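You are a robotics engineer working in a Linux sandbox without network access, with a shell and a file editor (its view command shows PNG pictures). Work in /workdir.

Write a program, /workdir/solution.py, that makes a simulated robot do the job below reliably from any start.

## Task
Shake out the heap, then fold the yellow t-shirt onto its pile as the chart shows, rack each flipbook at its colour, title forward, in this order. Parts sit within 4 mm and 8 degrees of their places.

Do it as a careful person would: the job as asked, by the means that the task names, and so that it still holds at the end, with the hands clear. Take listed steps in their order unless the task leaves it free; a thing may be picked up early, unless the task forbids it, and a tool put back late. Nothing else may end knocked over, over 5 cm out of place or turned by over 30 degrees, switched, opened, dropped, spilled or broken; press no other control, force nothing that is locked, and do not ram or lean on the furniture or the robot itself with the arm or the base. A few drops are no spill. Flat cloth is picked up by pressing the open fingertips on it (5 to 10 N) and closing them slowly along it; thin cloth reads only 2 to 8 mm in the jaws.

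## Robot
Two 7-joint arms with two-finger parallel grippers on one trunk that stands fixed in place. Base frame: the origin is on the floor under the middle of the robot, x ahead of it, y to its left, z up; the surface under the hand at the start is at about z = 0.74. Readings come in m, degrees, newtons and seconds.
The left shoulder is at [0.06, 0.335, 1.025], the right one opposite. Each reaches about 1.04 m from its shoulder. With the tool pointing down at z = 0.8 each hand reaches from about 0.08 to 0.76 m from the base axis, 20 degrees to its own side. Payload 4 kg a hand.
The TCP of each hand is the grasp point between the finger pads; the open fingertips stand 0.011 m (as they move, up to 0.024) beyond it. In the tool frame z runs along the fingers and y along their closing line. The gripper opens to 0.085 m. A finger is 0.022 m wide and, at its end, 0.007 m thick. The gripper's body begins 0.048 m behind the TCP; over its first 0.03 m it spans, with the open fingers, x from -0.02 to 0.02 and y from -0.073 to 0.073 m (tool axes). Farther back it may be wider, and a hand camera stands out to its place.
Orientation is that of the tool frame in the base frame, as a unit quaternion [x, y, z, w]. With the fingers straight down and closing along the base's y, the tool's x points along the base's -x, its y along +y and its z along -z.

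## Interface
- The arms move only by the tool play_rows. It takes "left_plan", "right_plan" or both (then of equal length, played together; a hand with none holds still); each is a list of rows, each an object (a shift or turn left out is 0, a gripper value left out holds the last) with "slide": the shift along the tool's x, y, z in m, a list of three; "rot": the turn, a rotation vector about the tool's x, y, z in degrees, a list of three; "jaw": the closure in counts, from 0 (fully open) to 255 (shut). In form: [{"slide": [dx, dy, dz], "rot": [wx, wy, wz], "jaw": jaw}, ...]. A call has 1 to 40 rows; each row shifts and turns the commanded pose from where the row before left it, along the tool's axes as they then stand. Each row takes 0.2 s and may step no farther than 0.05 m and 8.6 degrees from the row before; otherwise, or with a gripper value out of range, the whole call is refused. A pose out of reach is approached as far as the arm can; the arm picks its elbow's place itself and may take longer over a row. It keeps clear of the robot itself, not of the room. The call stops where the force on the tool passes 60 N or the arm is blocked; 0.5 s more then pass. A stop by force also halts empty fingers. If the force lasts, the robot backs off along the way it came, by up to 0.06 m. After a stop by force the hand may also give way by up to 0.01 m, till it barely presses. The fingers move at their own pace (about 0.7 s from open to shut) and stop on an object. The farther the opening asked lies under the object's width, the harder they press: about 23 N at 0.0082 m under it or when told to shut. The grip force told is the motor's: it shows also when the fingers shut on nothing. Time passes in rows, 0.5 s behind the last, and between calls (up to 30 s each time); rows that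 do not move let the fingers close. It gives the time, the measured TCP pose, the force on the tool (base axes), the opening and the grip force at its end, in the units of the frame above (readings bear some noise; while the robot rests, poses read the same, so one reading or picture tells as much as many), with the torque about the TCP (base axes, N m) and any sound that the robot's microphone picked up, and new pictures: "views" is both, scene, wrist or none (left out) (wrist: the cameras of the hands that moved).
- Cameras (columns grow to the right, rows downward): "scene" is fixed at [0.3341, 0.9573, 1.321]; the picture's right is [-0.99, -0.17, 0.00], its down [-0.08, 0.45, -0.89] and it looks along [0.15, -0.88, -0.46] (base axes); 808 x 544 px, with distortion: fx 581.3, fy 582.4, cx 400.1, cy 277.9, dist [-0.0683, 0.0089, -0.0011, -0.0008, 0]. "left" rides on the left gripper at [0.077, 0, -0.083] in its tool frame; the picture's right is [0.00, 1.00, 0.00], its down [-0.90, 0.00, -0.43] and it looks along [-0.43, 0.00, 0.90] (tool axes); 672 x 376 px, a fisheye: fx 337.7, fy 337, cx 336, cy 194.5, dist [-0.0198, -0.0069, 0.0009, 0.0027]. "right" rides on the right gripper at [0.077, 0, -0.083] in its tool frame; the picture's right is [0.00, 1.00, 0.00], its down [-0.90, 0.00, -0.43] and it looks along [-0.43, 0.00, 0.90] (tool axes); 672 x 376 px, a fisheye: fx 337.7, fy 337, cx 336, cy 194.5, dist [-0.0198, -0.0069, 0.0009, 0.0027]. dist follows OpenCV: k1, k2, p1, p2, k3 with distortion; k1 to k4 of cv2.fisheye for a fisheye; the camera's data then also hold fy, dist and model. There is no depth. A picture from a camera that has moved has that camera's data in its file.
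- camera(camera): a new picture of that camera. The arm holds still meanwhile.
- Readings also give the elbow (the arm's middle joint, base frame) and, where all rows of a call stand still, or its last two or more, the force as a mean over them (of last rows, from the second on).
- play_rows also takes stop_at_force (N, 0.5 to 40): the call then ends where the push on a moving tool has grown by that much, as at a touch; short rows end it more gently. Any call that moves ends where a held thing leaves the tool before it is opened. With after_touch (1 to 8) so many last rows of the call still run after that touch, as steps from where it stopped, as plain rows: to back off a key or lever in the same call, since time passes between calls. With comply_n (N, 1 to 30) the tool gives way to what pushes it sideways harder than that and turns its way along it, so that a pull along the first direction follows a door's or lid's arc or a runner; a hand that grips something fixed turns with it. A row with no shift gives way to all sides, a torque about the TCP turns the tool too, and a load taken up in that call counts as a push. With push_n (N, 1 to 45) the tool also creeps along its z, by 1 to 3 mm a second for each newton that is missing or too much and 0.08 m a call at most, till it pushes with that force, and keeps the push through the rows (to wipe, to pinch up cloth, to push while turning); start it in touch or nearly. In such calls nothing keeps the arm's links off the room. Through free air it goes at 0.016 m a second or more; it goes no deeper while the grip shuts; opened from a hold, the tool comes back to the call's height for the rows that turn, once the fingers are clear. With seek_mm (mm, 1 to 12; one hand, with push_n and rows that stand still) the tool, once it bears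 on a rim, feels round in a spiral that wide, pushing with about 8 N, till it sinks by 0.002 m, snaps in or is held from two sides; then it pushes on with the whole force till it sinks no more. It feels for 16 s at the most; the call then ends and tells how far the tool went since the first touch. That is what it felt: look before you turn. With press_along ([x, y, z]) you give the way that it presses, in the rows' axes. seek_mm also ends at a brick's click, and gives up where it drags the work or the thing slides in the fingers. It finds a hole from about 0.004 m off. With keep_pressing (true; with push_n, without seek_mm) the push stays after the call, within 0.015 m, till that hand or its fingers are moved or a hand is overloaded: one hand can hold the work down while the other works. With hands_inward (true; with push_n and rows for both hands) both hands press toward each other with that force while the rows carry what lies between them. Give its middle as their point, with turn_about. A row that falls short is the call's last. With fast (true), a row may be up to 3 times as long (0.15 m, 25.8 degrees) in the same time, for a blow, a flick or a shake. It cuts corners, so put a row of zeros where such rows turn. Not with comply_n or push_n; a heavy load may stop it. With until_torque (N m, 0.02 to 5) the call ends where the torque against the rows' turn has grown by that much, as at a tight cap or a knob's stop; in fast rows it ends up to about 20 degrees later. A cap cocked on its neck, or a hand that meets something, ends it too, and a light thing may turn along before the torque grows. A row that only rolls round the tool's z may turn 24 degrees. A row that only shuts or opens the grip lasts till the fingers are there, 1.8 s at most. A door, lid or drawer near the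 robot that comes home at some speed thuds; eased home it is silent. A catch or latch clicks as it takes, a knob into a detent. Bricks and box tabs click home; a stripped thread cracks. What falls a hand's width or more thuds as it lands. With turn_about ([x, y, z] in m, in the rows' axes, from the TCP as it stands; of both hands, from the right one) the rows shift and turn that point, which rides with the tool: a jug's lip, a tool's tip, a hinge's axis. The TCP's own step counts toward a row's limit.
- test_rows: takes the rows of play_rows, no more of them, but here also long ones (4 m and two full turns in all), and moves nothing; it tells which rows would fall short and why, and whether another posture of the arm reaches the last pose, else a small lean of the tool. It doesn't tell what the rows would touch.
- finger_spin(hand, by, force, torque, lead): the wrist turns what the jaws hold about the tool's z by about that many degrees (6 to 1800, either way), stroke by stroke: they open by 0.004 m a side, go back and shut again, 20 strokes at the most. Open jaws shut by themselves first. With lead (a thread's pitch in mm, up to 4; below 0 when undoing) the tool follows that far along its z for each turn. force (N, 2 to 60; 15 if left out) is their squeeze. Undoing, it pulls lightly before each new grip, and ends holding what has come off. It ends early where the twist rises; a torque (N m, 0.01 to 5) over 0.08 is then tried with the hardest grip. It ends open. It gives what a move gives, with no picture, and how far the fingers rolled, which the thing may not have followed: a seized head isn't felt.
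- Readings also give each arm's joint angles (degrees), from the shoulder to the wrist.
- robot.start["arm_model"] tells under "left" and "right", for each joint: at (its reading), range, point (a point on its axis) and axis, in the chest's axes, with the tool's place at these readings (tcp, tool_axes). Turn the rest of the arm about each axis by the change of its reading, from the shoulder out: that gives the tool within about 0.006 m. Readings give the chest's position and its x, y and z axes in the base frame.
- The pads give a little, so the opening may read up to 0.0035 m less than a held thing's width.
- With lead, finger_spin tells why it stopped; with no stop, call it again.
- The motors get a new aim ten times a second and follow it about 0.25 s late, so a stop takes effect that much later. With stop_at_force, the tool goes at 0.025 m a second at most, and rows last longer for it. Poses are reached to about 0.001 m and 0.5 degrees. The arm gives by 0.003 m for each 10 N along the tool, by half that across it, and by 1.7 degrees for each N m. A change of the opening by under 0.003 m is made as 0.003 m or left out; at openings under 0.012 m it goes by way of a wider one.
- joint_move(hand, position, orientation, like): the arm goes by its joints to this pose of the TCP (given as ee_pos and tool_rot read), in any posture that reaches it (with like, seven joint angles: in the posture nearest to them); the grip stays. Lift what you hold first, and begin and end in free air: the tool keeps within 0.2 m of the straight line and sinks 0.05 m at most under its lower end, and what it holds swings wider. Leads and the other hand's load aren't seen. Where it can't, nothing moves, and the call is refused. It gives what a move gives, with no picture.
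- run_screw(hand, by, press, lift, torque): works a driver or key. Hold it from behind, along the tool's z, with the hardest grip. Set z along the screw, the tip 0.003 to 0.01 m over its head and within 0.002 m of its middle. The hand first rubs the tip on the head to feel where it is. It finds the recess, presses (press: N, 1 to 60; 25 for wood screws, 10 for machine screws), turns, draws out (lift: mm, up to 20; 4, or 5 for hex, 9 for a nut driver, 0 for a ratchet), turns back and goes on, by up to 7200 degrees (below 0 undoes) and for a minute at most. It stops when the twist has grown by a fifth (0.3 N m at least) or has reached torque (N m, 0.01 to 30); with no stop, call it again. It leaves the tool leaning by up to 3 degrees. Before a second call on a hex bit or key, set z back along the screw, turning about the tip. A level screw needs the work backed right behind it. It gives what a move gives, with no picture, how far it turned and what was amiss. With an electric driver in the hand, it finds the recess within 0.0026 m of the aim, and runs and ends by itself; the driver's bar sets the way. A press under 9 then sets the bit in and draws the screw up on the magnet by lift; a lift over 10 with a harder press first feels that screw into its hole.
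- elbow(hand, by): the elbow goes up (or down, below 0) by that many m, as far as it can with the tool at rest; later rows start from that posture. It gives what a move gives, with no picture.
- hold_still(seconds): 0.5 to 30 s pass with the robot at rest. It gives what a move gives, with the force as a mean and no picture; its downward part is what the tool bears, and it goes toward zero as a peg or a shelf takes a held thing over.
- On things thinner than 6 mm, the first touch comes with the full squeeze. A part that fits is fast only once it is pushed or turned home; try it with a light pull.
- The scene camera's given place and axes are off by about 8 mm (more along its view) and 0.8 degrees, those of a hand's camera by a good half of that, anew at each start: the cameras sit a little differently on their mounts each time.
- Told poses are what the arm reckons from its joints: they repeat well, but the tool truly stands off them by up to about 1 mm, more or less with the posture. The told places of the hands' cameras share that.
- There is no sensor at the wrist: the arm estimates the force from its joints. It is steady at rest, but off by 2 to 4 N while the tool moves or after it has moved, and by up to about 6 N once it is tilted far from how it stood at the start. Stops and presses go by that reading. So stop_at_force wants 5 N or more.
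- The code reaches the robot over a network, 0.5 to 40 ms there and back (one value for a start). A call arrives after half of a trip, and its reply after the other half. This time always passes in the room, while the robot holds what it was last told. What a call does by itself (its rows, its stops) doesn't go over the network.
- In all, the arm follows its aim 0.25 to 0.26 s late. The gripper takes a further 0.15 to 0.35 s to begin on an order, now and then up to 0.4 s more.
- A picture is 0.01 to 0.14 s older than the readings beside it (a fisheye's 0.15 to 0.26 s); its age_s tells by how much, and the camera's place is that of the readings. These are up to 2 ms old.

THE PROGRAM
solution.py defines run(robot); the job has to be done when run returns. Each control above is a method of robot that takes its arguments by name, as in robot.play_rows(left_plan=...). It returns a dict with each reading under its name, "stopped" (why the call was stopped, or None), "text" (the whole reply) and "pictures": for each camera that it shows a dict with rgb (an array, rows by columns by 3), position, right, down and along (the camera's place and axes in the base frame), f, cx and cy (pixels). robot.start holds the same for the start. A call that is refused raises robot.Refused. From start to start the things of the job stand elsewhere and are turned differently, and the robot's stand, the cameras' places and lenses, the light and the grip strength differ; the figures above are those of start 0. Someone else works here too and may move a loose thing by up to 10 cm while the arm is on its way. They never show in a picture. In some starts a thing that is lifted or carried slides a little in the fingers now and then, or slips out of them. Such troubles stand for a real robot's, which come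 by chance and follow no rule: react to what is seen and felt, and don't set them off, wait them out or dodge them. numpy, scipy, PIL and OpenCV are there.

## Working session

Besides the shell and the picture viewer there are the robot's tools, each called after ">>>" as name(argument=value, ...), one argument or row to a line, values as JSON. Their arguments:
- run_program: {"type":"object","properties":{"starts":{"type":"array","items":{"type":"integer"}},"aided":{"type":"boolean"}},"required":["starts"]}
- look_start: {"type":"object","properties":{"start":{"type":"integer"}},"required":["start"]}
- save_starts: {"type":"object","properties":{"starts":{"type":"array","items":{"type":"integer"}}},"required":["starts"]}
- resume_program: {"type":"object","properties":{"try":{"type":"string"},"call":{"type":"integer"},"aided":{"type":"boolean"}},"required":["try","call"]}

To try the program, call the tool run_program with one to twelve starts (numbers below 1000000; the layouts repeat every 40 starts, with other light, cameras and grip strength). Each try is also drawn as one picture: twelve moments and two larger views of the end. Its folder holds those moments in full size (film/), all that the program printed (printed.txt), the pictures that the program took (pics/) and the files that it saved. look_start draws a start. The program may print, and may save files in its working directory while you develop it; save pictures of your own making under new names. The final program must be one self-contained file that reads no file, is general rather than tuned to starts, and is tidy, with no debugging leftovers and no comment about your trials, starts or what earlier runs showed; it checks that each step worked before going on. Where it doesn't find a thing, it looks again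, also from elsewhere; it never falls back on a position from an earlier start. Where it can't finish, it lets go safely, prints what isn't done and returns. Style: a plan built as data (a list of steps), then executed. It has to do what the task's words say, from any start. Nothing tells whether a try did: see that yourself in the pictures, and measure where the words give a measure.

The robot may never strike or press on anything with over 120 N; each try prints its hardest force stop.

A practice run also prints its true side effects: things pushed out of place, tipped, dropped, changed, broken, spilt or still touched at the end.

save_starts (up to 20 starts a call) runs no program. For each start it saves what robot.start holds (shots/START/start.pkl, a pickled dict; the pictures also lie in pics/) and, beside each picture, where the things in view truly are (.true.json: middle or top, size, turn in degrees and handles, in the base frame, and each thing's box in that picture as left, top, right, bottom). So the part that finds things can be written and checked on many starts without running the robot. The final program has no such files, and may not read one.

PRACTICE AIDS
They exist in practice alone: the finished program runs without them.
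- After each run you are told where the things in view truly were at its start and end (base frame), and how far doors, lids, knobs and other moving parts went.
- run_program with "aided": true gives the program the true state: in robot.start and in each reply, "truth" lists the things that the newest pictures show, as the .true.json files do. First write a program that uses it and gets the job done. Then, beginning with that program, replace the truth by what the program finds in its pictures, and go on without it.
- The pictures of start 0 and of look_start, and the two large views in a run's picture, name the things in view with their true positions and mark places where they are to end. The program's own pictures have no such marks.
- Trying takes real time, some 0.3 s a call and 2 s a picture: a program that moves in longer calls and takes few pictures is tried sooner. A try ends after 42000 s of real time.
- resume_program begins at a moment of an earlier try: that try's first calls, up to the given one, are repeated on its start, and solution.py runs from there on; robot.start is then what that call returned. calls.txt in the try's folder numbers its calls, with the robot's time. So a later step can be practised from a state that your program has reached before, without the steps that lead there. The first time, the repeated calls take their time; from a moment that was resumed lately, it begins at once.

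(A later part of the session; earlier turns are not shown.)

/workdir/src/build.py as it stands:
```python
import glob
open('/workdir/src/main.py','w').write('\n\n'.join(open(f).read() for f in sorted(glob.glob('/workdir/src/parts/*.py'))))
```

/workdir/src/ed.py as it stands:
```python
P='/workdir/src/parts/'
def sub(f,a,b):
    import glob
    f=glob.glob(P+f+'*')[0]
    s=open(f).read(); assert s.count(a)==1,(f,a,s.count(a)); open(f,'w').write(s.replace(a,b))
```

```bash
cd /workdir && cat src/parts/40_findrack.py src/parts/45_findfallen.py && cat tmp/t40.py
```

```text
# ---------------------------------------------------------------- finding the rack and the books

def shades(colours):
    """Colours as brightness (at half weight) and two opponent tints, all logarithmic."""
    red, green, blue = np.moveaxis(np.log(np.asarray(colours, np.float32) + 16.0), -1, 0)
    return np.stack([(red + green + blue) / 6.0, red - green, (red + green) / 2.0 - blue], -1)


def disc(radius):
    span = np.arange(-int(radius) - 1, int(radius) + 2)
    return np.clip(radius + 0.5 - np.hypot(span[:, None], span[None, :]), 0, 1).astype(np.float32)


def dot_contrast(view, patch, colour=None):
    """How much a dot-sized disc, of this colour if one is given, stands out from plain wood at each point."""
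    colours, seen = view.sample(patch.points)
    kernel = disc(DOT_RADIUS / patch.pitch)
    mean = cv2.filter2D(shades(colours), -1, kernel / kernel.sum())
    gap = round(2.6 * DOT_RADIUS / patch.pitch)
    before, after = np.roll(mean, gap, 1), np.roll(mean, -gap, 1)
    contrast = np.linalg.norm(mean - (before + after) / 2, axis=-1) - np.linalg.norm(before - after, axis=-1)
    wooden = np.minimum(before[..., 2], after[..., 2]) > 0.05
    alike = colour is None or np.linalg.norm((mean - shades(colour))[..., 1:], axis=-1) < 0.35
    return np.maximum(contrast, 0.0) * (seen & wooden & alike)


def spot_rack(view, colours=UNKNOWN):
    """The rack's frame, roughly, from all six dots or from two of known colours; None if it does not show."""
    best, pitch = (0.0, None), 0.002
    for heading in range(-30, 31, 5):
        frame, scores = Frame(view.place, heading), []
        patches = [Patch(frame, 0.36, 0.6, z, pitch) for z in DOTS[:, 2]]
        for dot, patch, colour in zip(DOTS, patches, colours):
            contrast = ndimage.maximum_filter(dot_contrast(view, patch, colour), 3)
            scores.append(np.roll(contrast, -np.round(dot[:2] / pitch).astype(int), (0, 1)))
        scores = np.sort(scores, 0)
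        score = scores[:3].mean(0) * (scores[0] > 0.02) if colours is UNKNOWN else scores[:-1].sum(0)
        if score.max() > best[0]:
            cell = np.unravel_index(score.argmax(), score.shape)
            best = (score.max(), Frame(patches[0].point(*cell), heading))
    return best[1] if best[0] > 0.15 else None


def measure_dots(view, rack, known=UNKNOWN):
    """The places, by their numbers, and the colours (None where one is hidden) of the rack's dots."""
    places, colours = {}, list(UNKNOWN)
    for i, dot in enumerate(DOTS):
        patch = Patch(rack.moved(*dot[:2]), 0.014, 0.032, dot[2], 0.0004)
        near = np.hypot(patch.ahead[:, None], patch.left[None, :]) < 0.009
        contrast = dot_contrast(view, patch, known[i]) * near
        if contrast.max() < 0.12:
            continue
        row, column = np.unravel_index(contrast.argmax(), contrast.shape)
        patch = Patch(Frame(patch.point(row, column), rack.heading), 0.0085, 0.012, dot[2], 0.0004)
        sample = view.sample(patch.points)[0]
        radius = np.hypot(patch.ahead[:, None], patch.left[None, :])
        colour, wood = np.median(sample[radius < 0.003], 0), np.median(sample[:, [0, -1]], (0, 1))
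        inside = (sample - wood) @ (colour - wood) > 0.5 * np.sum((colour - wood) ** 2)
        inside = ndimage.binary_opening(inside & (radius < 0.0085), disc(10) > 0.5)
        if 0.7 < inside.sum() * patch.pitch ** 2 / (np.pi * DOT_RADIUS ** 2) < 1.3:
            places[i], colours[i] = patch.point(*ndimage.center_of_mass(inside)), colour
    return places, colours


def calibrate_by_dots(views, rack):
    """Fit the views' common mount so that they all show the rack in one place, and return that place."""
    mount = views[0].mount
    seen = [(view, DOTS[i], view.pixels(place)) for view in views for i, place in measure_dots(view, rack)[0].items()]

    def misses(scaled):
        mount[:] = scaled[:6] * MOUNT_ERROR
        frame = rack.moved(*scaled[6:] * (0.01, 0.01, 3.0))
        return np.concatenate([scaled, *(2 * (view.pixels(frame.point(*dot)) - pixel) for view, dot, pixel in seen)])

    scaled = least_squares(misses, np.zeros(9), loss="soft_l1").x
    print("dots", len(seen), np.sqrt(np.mean(misses(scaled)[9:] ** 2)) / 2, mount)
    mount[:] = scaled[:6] * MOUNT_ERROR
    return rack.moved(*scaled[6:] * (0.01, 0.01, 3.0))


def measure_rack(view, rack, known=UNKNOWN):
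    """The rack's exact frame and its dots' colours, or None."""
    places, colours = measure_dots(view, rack, known)
    if len(places) < (len(DOTS) if known is UNKNOWN else 2):
        return None
    model, found = DOTS[list(places)], np.array(list(places.values()))[:, :2]

    def misses(pose):
        return (Frame(pose, pose[2]).point(*model.T)[:, :2] - found).ravel()

    fit = least_squares(misses, [*rack.origin[:2], rack.heading], loss="cauchy", f_scale=0.0007,
                        x_scale=[0.001, 0.001, 1.0])
    return (Frame(fit.x, fit.x[2]), colours) if np.median(np.abs(fit.fun)) < 0.0015 else None


def book_face_score(view, patch, colour):
    """How well an even, sharply bounded face of a book's colour and cross-section fits at each point."""
    sample, seen = view.sample(patch.points)
    shade = shades(sample)
    thick, wide = round(BOOK_THICK / patch.pitch / 2), round(BOOK_WIDE / patch.pitch / 2)
    rim = round(0.002 / patch.pitch)
    inner = (2 * (wide - rim) + 1, 2 * (thick - rim) + 1)
    mean = cv2.blur(shade, inner)
    unevenness = np.sum(cv2.blur(shade ** 2, inner) - mean ** 2, -1)
    edges = []
    for axis, half, strip in ((0, thick, (inner[0], rim | 1)), (1, wide, (rim | 1, inner[1]))):
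        band = cv2.blur(shade, strip)
        step = np.linalg.norm(np.roll(band, rim, axis) - np.roll(band, -rim, axis), axis=-1)
        edges += [np.log(np.roll(step, side * half, axis) + 0.02) for side in (1, -1)]
    mismatch = np.sum((mean - shades(colour)) ** 2, -1) / 0.45 ** 2
    visible = cv2.blur(seen.astype(np.float32), inner) > 0.5
    return np.exp(np.mean(edges, 0) - mismatch) / (1.0 + unevenness / 0.08 ** 2) * visible


def find_book(view, around, reach, colour, top):
    """The frame of the top face, at height `top`, of the upright book of this colour; or None."""
    found = around
    for span, pitch, turns in ((reach, 0.001, range(-12, 13, 4)), ((0.002, 0.002), 0.0004, np.arange(-3, 3.1, 0.75))):
        fits = []
        for by in turns:
            patch = Patch(found.moved(0, 0, by), span[0] + 0.012, span[1] + 0.034, top, pitch)
            within = (np.abs(patch.ahead[:, None]) <= span[0]) & (np.abs(patch.left[None, :]) <= span[1])
            score = book_face_score(view, patch, colour) * within
            cell = np.unravel_index(score.argmax(), score.shape)
            fits.append((score[cell], Frame(patch.point(*cell), patch.frame.heading)))
        best, found = max(fits, key=lambda fit: fit[0])
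    return found if best > 0.13 else None


def held_book(view, place, axes):
    """The middle of a held book's foot, in the tool's frame, and how far the book is swung toward the camera."""
    back, side, top = BOOK_SIZE / 2 - (0, 0.0002, 0)
    across, along = np.linspace(-0.022, 0.022, 10), np.linspace(0.003 - top, 0.015, 10)
    rims = np.array([grid(back, side, along), grid(back, -side, along), grid(back, across, -top),
                     grid(back, across, top), grid(-back, across, top)])
    outward = np.array([(0, 1, 0), (0, -1, 0), (1, 0, 0), (-0.5, 0, 0.5), (-1, 0, 0)])[:, None]
    face = grid(back, (-0.022, 0.0, 0.022), np.linspace(0.008 - top, top - 0.004, 7))

    def in_tool(spots, swing, length, aside, offset):
        thick, wide, tall = spots.reshape(-1, 3).T
        sin, cos, down = np.sin(np.radians(swing)), np.cos(np.radians(swing)), length - top - tall
        return np.stack([down * sin + (thick + offset) * cos, aside + wide, down * cos - (thick + offset) * sin], -1)

    def scores(tried, reach):
        outer, inner, within = (shades(view.sample(place + in_tool(spots, *tried.T[..., None]) @ axes.T)[0])
                                for spots in (rims + reach * outward, rims - reach * outward, face))
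        steps = np.linalg.norm(outer - inner, axis=-1).reshape(len(tried), len(rims), -1).mean(-1)
        unlikely = np.log(1.0 + within.var(1).sum(-1) / 0.2 ** 2) + (tried[:, 3] / 0.012) ** 2
        return np.log(steps + 0.02) @ (0.25, 0.25, 0.25, 0.125, 0.125) - unlikely

    best = vec(-10.0, BOOK_HANGS + 0.01, 0.0, 0.0)
    for reach, pitches, counts in ((0.0012, (0.8, 0.0015, 0.0015, 0.004), (45, 14, 1, 1)),
                                   (0.0008, (0.5, 0.001, 0.0005, 0.0015), (8, 6, 2, 3)),
                                   (0.0006, (0.15, 0.0004, 0.0002, 0.0005), (7, 5, 3, 3))):
        tried = best + grid(*(pitch * np.arange(-count, count + 1) for pitch, count in zip(pitches, counts)))
        score = scores(tried, reach)
        best = tried[score.argmax()]
    print("held", best, score.max())
    return in_tool(vec(0.0, 0.0, -top), *best)[0], best[0]
# ---------------------------------------------------------------- finding a book that has fallen

# How a book comes to rest: the means and the spreads of its middle's height, its heading, pitch and roll.
LIKELY_POSES = np.array([((0.07, 0, 0, 0), (0.015, 12, 20, 8)), ((0.06, 0, 30, 0), (0.02, 12, 30, 8)),
                         ((0.015, 0, 90, 0), (0.01, 180, 8, 8)), ((0.015, 0, -90, 0), (0.01, 180, 8, 8)),
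                         ((0.038, 0, 0, 100), (0.006, 15, 8, 10)), ((0.038, 0, 0, -100), (0.006, 15, 8, 10)),
                         ((0.045, 0, 0, 0), (0.02, 180, 180, 180))])


def rack_height(rack, points):
    """The height of the rack's tiers, of the holders before them, or else of the table, under each point."""
    ahead, left = np.moveaxis(rack.local(points), -1, 0)
    tier = np.minimum(np.floor((ahead - DOTS[0, 0] + 0.012) / TIER_DEEP), 2)
    on_board = (ahead > BOARD_ENDS[0]) & (ahead < BOARD_ENDS[1]) & (np.abs(left) < RACK_HALF)
    return np.where(on_board, np.where(tier < 0, HOLDER_TOP, DOTS[0, 2] + POCKET_DEPTH + TIER_HIGH * tier), TABLE)


def inside_books(books, points):
    """Which points lie in one of these upright books, each given as its frame and the height of its top."""
    inside = np.zeros(points.shape[:-1], bool)
    for book, top in books:
        inside |= np.all(np.abs(book.local(points)) < BOOK_SIZE[:2] / 2 + 0.001, -1) & (points[..., 2] < top)
    return inside


def book_skin(pitch):
    """Spots on a book (x to its back, y to its left, z to its top): places, area vectors, and which are white."""
    steps = [np.linspace(-length / 2, length / 2, 2 * round(length / pitch) + 1)[1::2] for length in BOOK_SIZE]
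    places, areas = [], []
    for axis, side in itertools.product(range(3), (1, -1)):
        face = grid(*steps[:axis], side * BOOK_SIZE[axis] / 2, *steps[axis + 1:])
        places.append(face)
        areas += [side * np.eye(3)[axis] * BOOK_SIZE.prod() / BOOK_SIZE[axis] / len(face)] * len(face)
    places, areas = np.concatenate(places), np.array(areas)
    label = (areas[:, 0] < 0) & (np.abs(places[:, 1]) < 0.0235) & (np.abs(places[:, 2] - 0.0115) < 0.036)
    pages = (areas[:, 0] == 0) & (places[:, 2] < 0.04)
    return places, areas, label | pages


def book_evidence(job, slot, view, patch):
    """How much each point of a patch speaks for a coloured and for a white part of a pocket's book."""
    sample, seen = view.sample(patch.points)
    dots = shades(job.colours)
    black = dots[dots[:, 0].argmin()]
    shade, wanted = shades(sample) - black, dots[slot] - black
    if wanted.any():
        tint = (shade[..., 1] + 1j * shade[..., 2]) / (wanted[1] + 1j * wanted[2])
        off = np.maximum(np.abs(np.angle(tint)) / 0.42, 1.12 / np.maximum(np.abs(tint), 0.1))
    else:
        off = np.maximum(np.linalg.norm(shade[..., 1:], axis=-1) / 0.35, np.exp(4 * (shade[..., 0] - 0.04)))
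        seen &= job.rack.local(patch.points)[..., 0] > TABLE_EDGE
    own = 1 / (1 + off ** 8)
    white = np.exp(-np.sum((shade[..., 1:] - (0.0, 0.05)) ** 2, -1) / 0.12 ** 2) * np.clip(8 * shade[..., 0] - 1, 0, 1)
    evidence = np.stack([1.25 * own - 0.2, 0.6 * white - 0.6 * own - 0.15], -1) * seen[..., None] - 0.05
    return evidence.astype(np.float32)


def fit_book(job, slot, others, views, around, reach):
    """The score, middle and axes of the book's pose near a point that explains the views best."""
    patch = Patch(Frame(around), 1.4 * reach + 0.17, 1.4 * reach + 0.17, TABLE, 0.001)
    maps = [book_evidence(job, slot, view, patch).swapaxes(0, 1) for view in views]
    random = job.random

    def evidence(points, eye, picture, blur):
        flat = eye[:2] + (points[..., :2] - eye[:2]) * ((eye[2] - TABLE) / (eye[2] - points[..., 2:]))
        cells = ((flat - patch.points[0, 0, :2]) / patch.pitch).astype(np.float32)
        return cv2.remap(cv2.blur(picture, (blur, blur)), cells, None, cv2.INTER_LINEAR)

    def scores(middles, turns, spread):
        places, areas, white = book_skin(0.0025 + 0.006 * spread)
        matrices = turns.as_matrix()
        points = middles[:, None] + places @ matrices.transpose(0, 2, 1)
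        sunk = np.maximum(TABLE - points[..., 2].min(1), rack_height(job.rack, middles) + 0.004 - middles[:, 2]).clip(0)
        afloat = np.maximum((points[:, ::5, 2] - rack_height(job.rack, points[:, ::5])).min(1) - 0.025, 0.0)
        clash = inside_books(others, np.stack([middles, middles + 0.04 * matrices[..., 2]])).any(0)
        total = 0.0001 * matrices[:, 2, 2] - 0.05 * (sunk + afloat) - 0.002 * clash
        for view, picture in zip(views, maps):
            sights = np.einsum("nij,ni->nj", matrices, view.place - middles)
            shown = np.maximum(sights @ areas.T, 0.0) / np.linalg.norm(sights, axis=1, keepdims=True)
            found = evidence(points, view.place, picture, 2 * round(5 * spread) + 1)
            total += np.sum(shown * np.where(white, found[..., 1], found[..., 0]), 1) / len(views)
        return total

    spots = at_height(around, TABLE) + random.uniform((-reach, -reach, 0.005), (reach, reach, 0.11), (1000, 200, 3))
    votes = sum(evidence(spots, view.place, picture.clip(0), 55)[..., 0].clip(0) ** 0.5
                for view, picture in zip(views, maps))
    middles = spots.reshape(-1, 3)[random.choice(np.argsort(-votes.ravel())[:int(300 / reach ** 2)], 21000)]
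    middles += random.normal(0, 0.01, middles.shape)
    guesses = random.normal(*np.moveaxis(random.choice(LIKELY_POSES, len(middles)), 1, 0))
    middles[:, 2] = TABLE + guesses[:, 0]
    turns = Rotation.from_euler("ZYX", guesses[:, 1:] + (job.rack.heading, 0, 0), degrees=True)
    flips = Rotation.from_rotvec(np.pi * np.vstack([np.eye(3), np.zeros((21, 3))]))
    kept = np.argsort(-scores(middles, turns, 1.0))[:200]
    for spread in np.geomspace(1.0, 0.05, 28):
        parents, child = np.repeat(kept, len(flips)), np.tile(np.arange(len(flips)), len(kept))
        jolt = spread * random.normal(size=(len(child), 6)) * (child > 3)[:, None]
        middles = middles[parents] + 0.005 * jolt[:, :3]
        turns = turns[parents] * flips[child] * Rotation.from_rotvec(0.15 * jolt[:, 3:])
        score = scores(middles, turns, spread).reshape(len(kept), -1)
        kept = np.arange(len(kept)) * len(flips) + score.argmax(1)
        kept = kept[np.argsort(-score.max(1))[:max(6, int(0.86 * len(kept)))]]
    print("fit", score.max(), middles[kept[0]], turns[kept[0]].as_euler("ZYX", degrees=True))
    return score.max(), middles[kept[0]], turns[kept[0]].as_matrix()
"""re-run held_book on logged pictures: run starts"""
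import sys,glob,pickle,os,time,re
sys.path.insert(0,'/workdir/src')
import numpy as np, main
from hook import *
L=[]; main.print=lambda *a:L.append(a)
def num(p): return int(re.findall(r'\d+',os.path.basename(p))[0])
ims=[]
for s in sys.argv[2].split(','):
    d=f'runs/{sys.argv[1]}_start{s}'
    mount=pickle.load(open(sorted(glob.glob(d+'/job*.pkl'),key=num)[-1],'rb'))['mounts']['left']
    cams=[l for l in open(d+'/log.txt') if re.match(r'\d+ camera left',l)]
    ps=[p for p in sorted(glob.glob(d+'/pics/*_left.png'),key=num) if num(p)>0]; out=[]
    old=[l.replace('[',' ').replace(']',' ').split()[1:] for l in open(d+'/log.txt') if l.startswith('held')]
    for (l,p),o in zip([(l,p) for l,p in zip(cams,ps) if 'seat_book' in l],old):
        v=load(p,mount); axes=v.told_axes@CAMERA_AXES.T; place=v.told_place-axes@CAMERA_PLACE
        t=time.time(); foot,swing=held_book(v,place,axes); b,sc=L[-1][1:]
        of=turn('y',float(o[0]))@vec(0,float(o[2]),float(o[1])); df=1000*(turn('y',-swing)@(foot-of))
        out.append('%.0f/%.0f/%.0f/%.1f(%.1f,%.0f)'%(b[0],1000*b[1],1000*b[3],sc,df[0],df[2]))
        if np.abs(df).max()>4.5 or abs(df[0])>2:
            im=v.rgb.copy(); R=turn('y',swing)
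            for x in (-1,1):
                c=[place+axes@(foot+R@vec(x*0.006,y*0.028,-u)) for y,u in ((-1,0),(1,0),(1,0.104),(-1,0.104))]
                cv2.polylines(im,[np.round(v.pixels(np.array(c))).astype(np.int32)],True,(0,255,255) if x>0 else (255,0,255),1)
            im=np.ascontiguousarray(im[130:,190:490]); cv2.putText(im,f'{s} {len(out)}',(3,14),0,0.5,(255,0,0),1); ims.append(im)
    print(s,' '.join(out),'%.1fs'%(time.time()-t))
if ims: show('tmp/m.png',ims[:18],6,flip=False)
```

```bash
cd /workdir && python3 tmp/t40.py 033 200,206,209,213,222 && cat src/hook.py && cat tmp/body_full.py && cat tmp/body_books.py && cat tmp/body_recover.py && cat src/pack.py
```

```text
200 -8/94/-2/-0.7(1.9,-0) -8/98/0/-1.0(0.2,3) -8/94/0/-0.8(0.5,3) -8/93/0/-1.0(0.3,3) -8/94/0/-1.2(0.6,2) -31/95/2/-1.2(0.7,4) 0.5s
206 -8/93/-2/-0.5(0.9,-1) -8/93/-2/-0.4(0.2,-2) -8/92/-2/-0.4(0.1,-1) -8/93/-2/-0.4(0.1,-1) -8/93/-2/-0.4(0.5,-1) -8/92/0/-0.7(-0.2,1) -25/119/5/-1.2(-2.4,21) -7/93/-0/-0.7(-0.0,3) -2/92/-1/-0.9(0.0,0) -8/92/-2/-0.9(-0.4,-0) -8/94/-2/-0.7(0.4,-0) 0.6s
209 -8/94/-1/-0.5(1.0,0) -8/94/-2/-0.8(1.3,1) -8/93/-1/-0.7(1.7,-2) -4/93/-2/-0.9(1.9,-1) -5/93/-1/-1.0(1.1,-1) -7/93/1/-0.7(1.2,1) 5/99/0/-0.9(0.3,3) -2/100/2/-1.1(7.6,15) -5/82/-2/-1.1(3.6,-7) 0.5s
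213 -8/93/-2/-0.5(-0.0,-0) -8/94/-1/-0.8(-1.2,2) -9/92/-1/-1.0(-0.9,1) -7/94/-2/-0.8(-0.5,2) -8/94/-0/-0.9(-1.1,3) -8/93/-1/-1.2(-0.6,2) 0.5s
222 -8/94/-1/-0.6(0.1,0) -8/94/-1/-0.8(-0.2,1) -7/101/-1/-0.9(-2.3,6) -8/93/-0/-0.8(-0.7,2) -8/94/-2/-0.9(-0.3,1) -7/94/-2/-1.1(-0.3,2) 0.5s
"""dev logging around main"""
import sys, os, time, builtins, json, pickle, traceback
if 'main' not in sys.modules: sys.path.insert(0, '/workdir/src')
import numpy as np, cv2
np.set_printoptions(precision=4, suppress=True, linewidth=200)
import main
from main import *
_log = None
def log(*a):
    global _log
    if _log is None: _log = open('log.txt', 'a')
    builtins.print(*a, file=_log, flush=True)
def start_no(): return int(os.getcwd().split('start')[-1].split('_')[0])
def run_no(): return int(os.path.basename(os.getcwd()).split('_')[0])
N = [0]
def install():
    main.print = log
    inner = main.Rig.call
    def call(self, control, **kw):
        t = time.time(); f = sys._getframe(1); names = []
        while f and len(names) < 5:
            if f.f_code.co_filename.endswith(('main.py', 'solution.py')): names.append(f.f_code.co_name)
            f = f.f_back
        try: out = inner(self, control, **kw)
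        except main.Trouble as e:
            log('   REFUSED', control, '<'.join(names), str(e)[:300]); raise
        N[0] += 1
        extra = {k: v for k, v in out.items() if not k.startswith(('left_', 'right_', 'chest', 'left j', 'right j')) and k not in ('text', 'truth', 'pictures', 'time', 'stopped', 'taken')}
        log(N[0], control, kw.get('camera', ''), '<'.join(names), 't %.1f' % self.state['time'], 'real %.0f' % (time.time() - t), out.get('stopped') or '', extra or '')
        for h in main.HANDS:
            if h + '_plan' in kw or kw.get('hand') == h:
                log('      ', h[0], self.pose(h)[0], 'F', self.state[h + '_ft_force'], 'op', self.state[h + '_opening'], self.state[h + '_gripper_force'], 'q', np.round(self.state[h + '_joint angles']).astype(int).tolist())
        if control == 'camera':
            for t_ in out.get('truth') or []:
                if t_['name'] == 'yellow t-shirt': log('       TRUTH', {k: v for k, v in t_.items() if k not in ('name', 'box')})
        return out
    main.Rig.call = call
def load(path, mount=None):
    d = json.load(open(path[:-4] + '.json')); d['rgb'] = cv2.imread(path)[:, :, ::-1].copy()
    return main.View(d, np.zeros(6) if mount is None else mount)
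def truth(s):
    T = []
    for c in ('scene', 'left', 'right'):
        try: d = json.load(open(f'/workdir/shots/{s % 40}/pics/000_{c}.true.json'))
        except OSError: continue
        T += [t for t in d['things'] if not any(u['centre'] == t['centre'] for u in T)]
    return T
def show(path, ims, cols, flip=True):
    ims = [np.clip(i * (255 if i.dtype == bool else 1), 0, 255).astype(np.uint8) for i in ims]
    if flip: ims = [i[::-1, ::-1] for i in ims]
    import cam; cam.save(path, [np.ascontiguousarray(i) for i in ims], cols)
class TimeUp(Exception): pass
def watch(limit_min, scene=('pinch', 'carry', 'release')):
    """scene pictures after cloth moves, overlays of every shape, and a wall-clock limit"""
    t0 = time.time(); K = [0]
    def wrap_(name):
        f = getattr(main, name)
        def g(job, *a, **k):
            if time.time() - t0 > 60 * limit_min: main.PATIENCE = 0
            try: return f(job, *a, **k)
            finally:
                who = sys._getframe(1).f_code.co_name
                if who != 'shake':
                    rgb = job.rig.call('camera', camera='scene')['pictures']['scene']['rgb']
                    cv2.imwrite('s%03d_%s_%s.jpg' % (N[0], who, name), rgb[:, :, ::-1])
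        setattr(main, name, g)
    for n in scene: wrap_(n)
    ys = main.yellow_shapes
    def shapes(views, patch):
        out = ys(views, patch)
        im = views[-1].sample(patch.points)[0].copy()
        for sh in out:
            l = patch.frame.local(sh.outline)
            im[np.round((l[:, 0] - patch.ahead[0]) / patch.pitch).astype(int), np.round((l[:, 1] - patch.left[0]) / patch.pitch).astype(int)] = (0, 0, 255)
        im = np.clip(im, 0, 255).astype(np.uint8)[::-1, ::-1, ::-1].copy()
        cv2.putText(im, '%d@%d' % (start_no(), N[0]), (3, 14), 0, 0.5, (0, 0, 255), 1)
        cv2.imwrite('o%03d.png' % N[0], im)
        pickle.dump(([dict(v.__dict__) for v in views], (patch.frame.origin, patch.frame.heading, patch.ahead[-1], patch.left[-1], patch.z, patch.pitch)), open('v%03d.pkl' % N[0], 'wb'))
        return out
    main.yellow_shapes = shapes
def save_job(job):
    pickle.dump(dict({k: v for k, v in job.__dict__.items() if k != 'rig'}, mounts=job.rig.mounts), open('job%03d.pkl' % N[0], 'wb'))
def load_job(job, path):
    d = pickle.load(open(path, 'rb')); job.rig.mounts.update(d.pop('mounts')); job.__dict__.update(d)
def stepped(plan):
    def w(st):
        def f(job):
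            log('STEP', st.name, N[0]); save_job(job)
            try: st.action(job)
            except (ValueError, IndexError): log(traceback.format_exc()); raise
            if st.name.startswith(('pat', 'turn the')): job.rig.call('camera', camera='scene')
        return st._replace(action=f)
    return [w(s) for s in plan]
def reshape(path):
    vs, (o, h, a, l, z, p) = pickle.load(open(path, 'rb')); views = []
    for d in vs: v = main.View.__new__(main.View); v.__dict__.update(d); views.append(v)
    return views, main.Patch(main.Frame(o, h), a, l, z, p)
def run(robot):
    if '/runs/' not in os.getcwd(): return main.run(robot)
    install(); watch(190); job = Job(robot)
    try: log('UNDONE', execute(job, stepped(PLAN)))
    except Exception: log(traceback.format_exc())
def run(robot):
    if '/runs/' not in os.getcwd(): return main.run(robot)
    install(); job = Job(robot); rig = job.rig; s = start_no()
    k = np.array([t for t in truth(s) if t['name']=='sales rack board'][0]['centre'])
    inner = main.Rig.call
    def call(self, control, **kw):
        out = inner(self, control, **kw)
        if control == 'camera' and sys._getframe(2).f_code.co_name == 'seat_book' or control == 'camera' and sys._getframe(3).f_code.co_name in ('check_rack', 'find_standing_book', 'filled_pockets'):
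            log('       BOOKS', [(np.round(1000*(np.array(t['centre'])-k)).astype(int).tolist(), t['tilt'], t['yaw']) for t in out.get('truth') or [] if 'flip' in t['name']])
        return out
    main.Rig.call = call
    # dev: pivot some books in the fingers
    jaws = main.Rig.jaws; count = [0]
    def jaws2(self, c):
        jaws(self, c)
        if s % 3 == 0 and sys._getframe(1).f_code.co_name == 'carry_book':
            count[0] += 1; d = {2: 0.02, 4: -0.02, 5: 0.03}.get(count[0])
            if d:
                log('PIVOT', d); p, a = self.pose('left')
                self.follow({'left': [(p + vec(0, 0, 0.008), a), (p + vec(d, 0, 0.008), a), (p + vec(d, 0, 0.008), a), (p + vec(d, 0, 0.03), a)]}, step=0.008)
    main.Rig.jaws = jaws2
    try:
        plan = [st for st in PLAN if st.needs in (None, FIND_RACK) and st.name != FIND_PILE]
        log('UNDONE', execute(job, stepped(plan))); log('RACK', job.rack.origin - k - (0.0752, 0, 0), job.rack.heading)
    except Exception: log(traceback.format_exc())
def run(robot):
    if '/runs/' not in os.getcwd(): return main.run(robot)
    install(); job = Job(robot); rig = job.rig; s = start_no(); rng = np.random.default_rng(s)
    todo = {s % 3, s % 3 + 3}; follow = main.Rig.follow
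    def scene(tag):
        sc = rig.call('camera', camera='scene'); cv2.imwrite('s%03d_%s.jpg' % (N[0], tag), sc['pictures']['scene']['rgb'][:, :, ::-1]); return sc
    def follow2(self, ways, **kw):
        w = ways.get('left'); fr = sys._getframe(1)
        if fr.f_code.co_name == 'carry_book' and len(w) == 3 and fr.f_locals['slot'] in todo:
            todo.discard(fr.f_locals['slot']); f = rng.uniform(-0.1, 0.9); log('DROP', fr.f_locals['slot'], f)
            if f > 0: w = w[:2] + [(w[1][0] + f * (w[2][0] - w[1][0]), w[1][1]), (*w[2], 60)]
            else: w = [w[0], (w[1][0] + f * (w[1][0] - w[0][0]), w[1][1]), (*w[1], 60), w[2]]
            follow(self, {'left': w}, **kw); self.jaws({'left': OPEN}); raise Trouble('dropped')
        return follow(self, ways, **kw)
    main.Rig.follow = follow2
    fit = main.fit_book
    def fit2(job, slot, others, views, around, reach):
        T = [t for t in rig.state.get('truth') or [] if 'flip' in t['name']]
        if reach < 0.1:
            sc = scene('fit'); T += [t for t in sc.get('truth') or [] if 'flip' in t['name'] and not any(u['centre'] == t['centre'] for u in T)]
        pickle.dump(([dict(v.__dict__) for v in views], job.rack, job.colours, slot, T, around), open('fit%03d_%d.pkl' % (N[0], len(views)), 'wb'))
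        sc, mid, ax = fit(job, slot, others, views, around, reach)
        if T:
            tt = min(T, key=lambda t: np.linalg.norm(np.array(t['centre']) - mid))
            log('FIT', slot, 'err', np.round(1000 * (mid - tt['centre']), 1), 'tilt %.0f' % np.degrees(np.arccos(ax[2, 2])), tt['tilt'], 'yaw %.0f' % heading_of(-ax[:, 1]), tt['yaw'])
        return sc, mid, ax
    main.fit_book = fit2
    for name in ('take_book', 'let_book_go'):
        def wrap_(name, f):
            def g(job, *a):
                try: return f(job, *a)
                finally:
                    if sys._getframe(2).f_code.co_name != 'rack_book': scene(name)
            setattr(main, name, g)
        wrap_(name, getattr(main, name))
    try: log('UNDONE', execute(job, stepped([st for st in PLAN if 'rack' in st.name])))
    except Exception: log(traceback.format_exc())
"""solution.py = main + hook embedded + a dev run body (argv[1] file)"""
import sys
m=open('/workdir/src/main.py').read(); h=open('/workdir/src/hook.py').read(); body=open(sys.argv[1]).read()
open('/workdir/solution.py','w').write(f'''import sys, types, os
def module(name, source):
    made = sys.modules[name] = types.ModuleType(name); exec(compile(source, name + '.py', 'exec'), made.__dict__)
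module('main', {m!r})
module('hook', {h!r})
from hook import *
{body}''')
```

View /workdir/tmp/m.png

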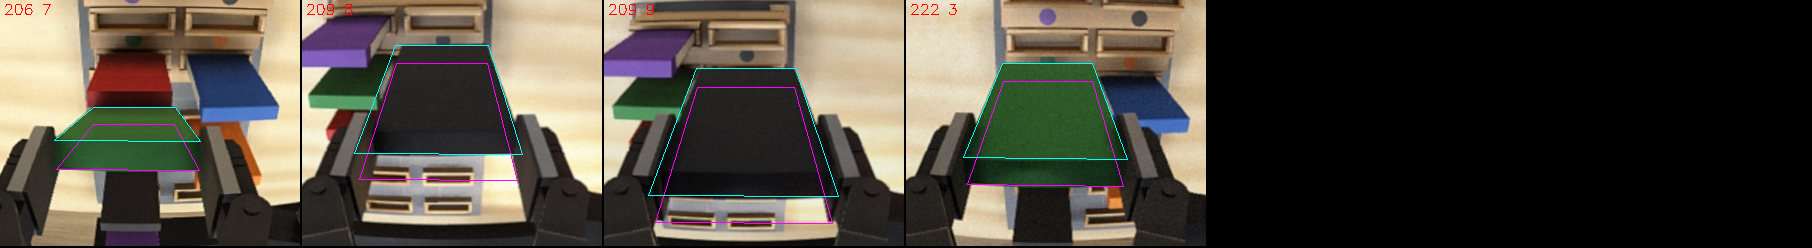

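```bash
cd /workdir/src && python3 - <<'E'
from ed import sub
sub('40','(0.25, 0.25, 0.25, 0.125, 0.125)','(0.25, 0.25, 0.25, 0.06, 0.19)')
E
python3 build.py && cd .. && sed -i 's/if np.abs(df).max()>4.5 or abs(df\[0\])>2:/if np.abs(df).max()>3.5 or abs(df[0])>1.8:/' tmp/t40.py && python3 tmp/t40.py 033 200,201,203,205,206,207,209,213,222,223,226,227
```

```text
200 -8/94/-1/-0.6(1.9,-0) -8/98/0/-0.9(0.2,3) -8/93/1/-0.7(0.5,3) -8/92/1/-0.9(0.3,2) -8/94/0/-1.1(0.6,2) -31/95/2/-1.1(0.7,3) 0.5s
201 -8/93/-1/-0.4(1.4,1) -9/93/-0/-0.4(0.8,1) -8/94/0/-0.5(0.8,1) -8/93/1/-0.8(0.5,2) -7/94/0/-0.6(0.9,4) -8/93/0/-0.7(0.7,1) -8/93/0/-0.9(0.7,2) 0.5s
203 -8/92/2/-0.4(1.3,1) -8/94/0/-0.7(2.2,-0) -8/93/2/-0.8(1.0,4) -7/94/1/-0.7(1.9,2) -8/92/2/-0.7(1.3,3) -8/93/-0/-0.9(2.4,-1) 0.5s
205 -8/92/-1/-0.3(0.9,-1) -8/92/0/-0.5(-0.1,2) -8/92/0/-0.7(-0.3,1) -7/92/0/-0.5(-0.2,3) -8/92/0/-0.7(-0.2,3) -8/92/-0/-0.8(0.4,-0) 0.5s
206 -8/93/-2/-0.4(0.9,-1) -8/93/-2/-0.3(-0.0,-1) -8/93/-2/-0.3(0.1,-1) -8/93/-2/-0.3(-0.2,-0) -8/93/-2/-0.3(0.5,-1) -8/92/0/-0.6(-0.4,1) -25/119/5/-1.1(-2.4,21) -7/92/0/-0.7(0.1,2) -2/91/-0/-0.9(0.1,-0) -8/93/-2/-0.8(-0.6,1) -8/93/-1/-0.6(0.6,-1) 0.5s
207 -8/92/1/-0.4(1.4,0) -8/93/1/-0.7(0.8,2) -5/99/-1/-0.9(0.9,2) -8/94/0/-0.8(0.9,4) -1/93/0/-0.9(1.6,-1) -7/94/-0/-1.1(1.9,3) 0.5s
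209 -8/93/-0/-0.4(1.1,-0) -8/94/-1/-0.7(1.5,1) -8/94/-2/-0.6(1.4,-1) -4/93/-2/-0.8(1.7,-1) -5/93/-0/-0.9(1.1,-1) -7/94/0/-0.6(1.1,2) 5/98/1/-0.8(0.6,2) -4/120/-1/-1.1(2.0,34) -8/91/2/-1.0(0.6,2) 0.5s
213 -8/93/-1/-0.4(-0.0,-1) -8/94/-1/-0.7(-1.2,2) -9/92/-1/-0.9(-1.0,1) -7/94/-1/-0.7(-0.5,2) -8/94/-0/-0.8(-1.1,3) -8/94/-1/-1.1(-0.8,3) 0.5s
222 -8/94/-1/-0.5(0.1,0) -8/93/-0/-0.7(-0.1,1) -8/99/1/-0.9(-1.2,4) -8/93/-0/-0.8(-0.8,2) -8/94/-2/-0.8(-0.5,1) -8/94/-1/-1.0(-0.3,2) 0.5s
223 -8/93/-0/-0.5(0.1,1) -9/93/0/-0.7(-0.3,2) -8/92/-0/-0.9(0.8,-0) -7/95/-2/-0.7(1.3,1) -8/92/-0/-0.9(-0.9,2) -8/95/-1/-1.0(0.4,2) 0.4s
226 -8/93/0/-0.2(0.6,0) -8/94/0/-0.5(1.1,1) -8/93/0/-0.8(1.0,2) -7/92/0/-0.6(0.8,2) -9/91/2/-0.8(-0.1,3) -8/93/0/-0.9(0.3,1) 0.5s
227 -8/93/-2/-0.4(-0.5,-0) -8/94/-2/-0.6(-1.1,1) -8/92/-2/-0.9(-0.5,-1) -8/92/-0/-0.7(-1.3,3) -9/92/-0/-0.8(-1.6,2) -8/93/-2/-1.0(-0.8,2) 0.4s
```

View /workdir/tmp/m.png

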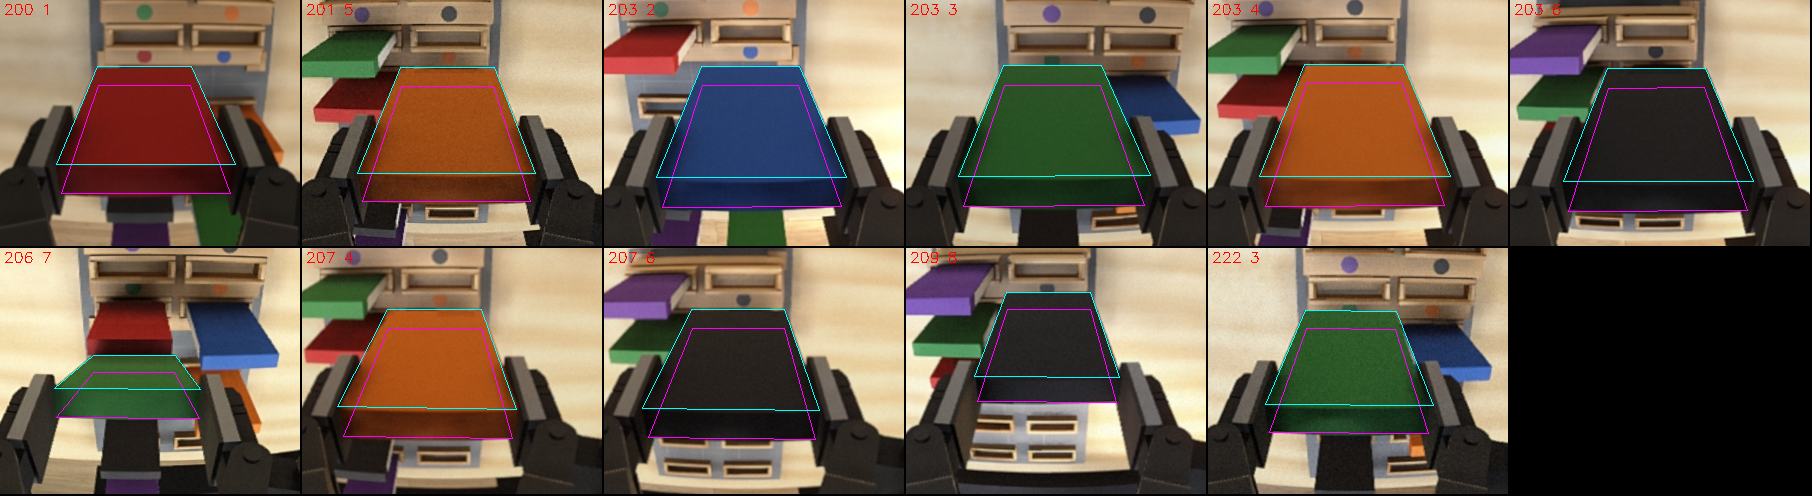

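```bash
cd /workdir && for d in runs/033_start*; do echo -n "$d: "; grep '^load' $d/log.txt | sed 's/[][]/ /g' | awk '{printf "%.1f ", $4}'; echo; done; grep -B14 -A3 '^load' runs/033_start201/log.txt | head -60 | cut -c1-190
```

```text
runs/033_start200: -2.2 -1.4 -2.1 -2.2 -1.9 -2.2 -1.7 -1.9 -2.4 
runs/033_start201: 0.2 -1.1 -1.4 -1.2 -0.6 -3.7 
runs/033_start203: -0.8 -2.6 -1.4 -1.2 -2.7 -1.8 -0.8 -0.3 
runs/033_start205: -4.9 -1.0 -1.6 -3.2 -2.8 -2.4 
runs/033_start206: -2.0 -3.1 0.9 -3.3 -2.9 -0.3 0.7 -2.7 -0.2 
runs/033_start207: -3.1 -5.1 -2.5 -1.4 -1.7 -1.9 -0.4 -0.5 
runs/033_start209: -1.0 -1.5 -1.3 -2.6 -1.1 1.9 -2.5 0.2 -1.0 -2.1 
runs/033_start213: -4.8 -3.1 -2.1 -2.6 -1.4 -2.7 
runs/033_start222: -2.1 -3.0 0.0 -2.7 -0.3 -1.7 
runs/033_start223: -4.0 -2.9 -4.3 -4.9 -2.4 -3.0 
runs/033_start226: -1.5 -3.0 0.3 -0.7 -1.3 -1.4 
runs/033_start227: 1.6 -2.2 0.3 -1.0 -0.2 0.2 
       l [0.4867 0.3573 1.0024] F [0.8, -0.4, -1.9] op 0.085 0.0 q [-7, 4, -1, 118, -4, 34, 9]
193 hold_still  settle<look_down<find_standing_book<rack_book<execute t 357.7 real 1  
194 camera left look<look_down<find_standing_book<rack_book<execute t 357.7 real 1  
       TRUTH {'centre': [0.554, -0.345, 0.804], 'corners': [[0.463, -0.264, 0.807], [0.461, -0.42, 0.817], [0.665, -0.43, 0.797], [0.667, -0.264, 0.798]], 'top_z': 0.824, 'own_corners': [[0.
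195 joint_move  travel<take_book<carry_book<rack_book<execute t 359.6 real 2  
       l [0.516  0.3142 0.9699] F [-0.9, 1.0, -1.8] op 0.085 0.1 q [0, 19, -2, 99, 1, 54, -2]
196 play_rows  follow<take_book<carry_book<rack_book<execute t 360.7 real 1  
       l [0.5152 0.3148 0.8814] F [1.5, 0.7, -0.9] op 0.0698 0.0 q [1, 26, -1, 107, 2, 39, -3]
197 play_rows  follow<move<take_book<carry_book<rack_book t 362.8 real 2  
       l [0.5169 0.3147 0.8408] F [0.9, 1.7, 1.3] op 0.0698 0.1 q [2, 30, 0, 110, 0, 32, -1]
198 play_rows  jaws<take_book<carry_book<rack_book<execute t 364.4 real 2  
       l [0.5168 0.3147 0.8409] F [0.7, 2.2, 2.0] op 0.0562 21.8 q [2, 30, 0, 110, 0, 32, -1]
199 play_rows  follow<move<take_book<carry_book<rack_book t 365.1 real 1  
       l [0.5156 0.3146 0.8664] F [0.2, -0.4, -0.7] op 0.0562 21.3 q [2, 27, 0, 108, 0, 36, -1]
load [-1.3 -1.1  0.2]
200 play_rows  follow<carry_book<rack_book<execute<run t 367.6 real 3  
       l [0.6488 0.3938 0.9641] F [-0.3, -0.3, -1.1] op 0.0562 21.1 q [-6, 36, 2, 71, -2, 65, 8]
201 hold_still  settle<seat_book<carry_book<rack_book<execute t 368.6 real 2  
--
       l [0.4864 0.3571 1.0021] F [-0.2, 0.8, -0.5] op 0.0853 0.1 q [-6, 4, -1, 118, -4, 34, 8]
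216 hold_still  settle<look_down<find_standing_book<rack_book<execute t 386.9 real 1  
217 camera left look<look_down<find_standing_book<rack_book<execute t 386.9 real 1  
       TRUTH {'centre': [0.554, -0.345, 0.804], 'corners': [[0.463, -0.264, 0.807], [0.461, -0.42, 0.817], [0.665, -0.43, 0.797], [0.667, -0.264, 0.798]], 'top_z': 0.824, 'own_corners': [[0.
218 joint_move  travel<take_book<carry_book<rack_book<execute t 389.0 real 2  
       l [0.5705 0.3982 0.9698] F [0.1, -2.6, -0.7] op 0.0853 0.1 q [-7, 26, 2, 88, -2, 58, 11]
219 play_rows  follow<take_book<carry_book<rack_book<execute t 390.1 real 1  
       l [0.5689 0.398  0.8809] F [0.3, 0.7, -1.1] op 0.0691 0.2 q [-8, 32, 1, 96, -3, 44, 11]
220 play_rows  follow<move<take_book<carry_book<rack_book t 392.2 real 1  
       l [0.5702 0.3983 0.8416] F [-1.6, -0.2, 0.3] op 0.0691 0.0 q [-8, 36, 1, 98, -3, 38, 12]
221 play_rows  jaws<take_book<carry_book<rack_book<execute t 393.9 real 2  
       l [0.5701 0.3981 0.8415] F [-1.4, -0.2, 0.3] op 0.0562 21.9 q [-8, 36, 1, 98, -3, 38, 12]
222 play_rows  follow<move<take_book<carry_book<rack_book t 394.6 real 1  
       l [0.5701 0.3983 0.866 ] F [1.3, -1.9, -2.2] op 0.0562 21.1 q [-8, 34, 1, 97, -3, 42, 12]
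load [ 1.  -2.6 -1.1]
223 play_rows  follow<carry_book<rack_book<execute<run t 396.7 real 3  
       l [0.6478 0.3197 0.9684] F [1.6, 1.9, -1.4] op 0.0562 21.8 q [2, 36, 2, 72, -1, 65, 0]
224 hold_still  settle<seat_book<carry_book<rack_book<execute t 397.7 real 1  
--
       l [0.4862 0.3581 1.0027] F [2.7, -1.6, -2.2] op 0.0853 0.0 q [-6, 4, -1, 118, -4, 34, 9]
234 hold_still  settle<look_down<find_standing_book<rack_book<execute t 410.1 real 1  
235 camera left look<look_down<find_standing_book<rack_book<execute t 410.1 real 2  
       TRUTH {'centre': [0.554, -0.345, 0.804], 'corners': [[0.463, -0.264, 0.807], [0.461, -0.42, 0.817], [0.665, -0.43, 0.797], [0.667, -0.264, 0.798]], 'top_z': 0.824, 'own_corners': [[0.
236 joint_move  travel<take_book<carry_book<rack_book<execute t 411.8 real 2  
       l [0.4606 0.3145 0.9698] F [0.4, -1.7, -2.9] op 0.0853 0.0 q [0, 12, -2, 109, 1, 51, -2]
237 play_rows  follow<take_book<carry_book<rack_book<execute t 412.9 real 1  
       l [0.4606 0.3157 0.881 ] F [2.3, -2.5, 1.1] op 0.0691 0.1 q [2, 20, 0, 117, 0, 35, -1]
238 play_rows  follow<move<take_book<carry_book<rack_book t 415.0 real 2  
       l [0.4602 0.3154 0.8411] F [0.3, -0.4, -2.5] op 0.0691 0.1 q [2, 25, 0, 120, 0, 27, -2]
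239 play_rows  jaws<take_book<carry_book<rack_book<execute t 416.6 real 2  
       l [0.4601 0.315  0.8413] F [0.2, -0.7, -1.7] op 0.0562 21.6 q [2, 25, 0, 120, 0, 27, -1]
240 play_rows  follow<move<take_book<carry_book<rack_book t 417.3 real 1  
       l [0.4608 0.3154 0.8665] F [-0.5, -2.2, -0.3] op 0.0562 21.5 q [3, 22, 1, 118, 0, 32, -2]
load [-2.8  0.3 -1.4]
241 play_rows  follow<carry_book<rack_book<execute<run t 420.6 real 5  
       l [0.6918 0.3946 0.9673] F [0.5, 0.9, -3.7] op 0.0562 21.3 q [-6, 42, 2, 60, -3, 70, 8]
242 hold_still  settle<seat_book<carry_book<rack_book<execute t 421.6 real 1  
--
       l [0.4861 0.3574 1.0025] F [1.4, -0.2, -1.6] op 0.0853 0.1 q [-5, 4, 0, 118, -4, 34, 8]
252 hold_still  settle<look_down<find_standing_book<rack_book<execute t 434.3 real 1  
253 camera left look<look_down<find_standing_book<rack_book<execute t 434.3 real 1  
```

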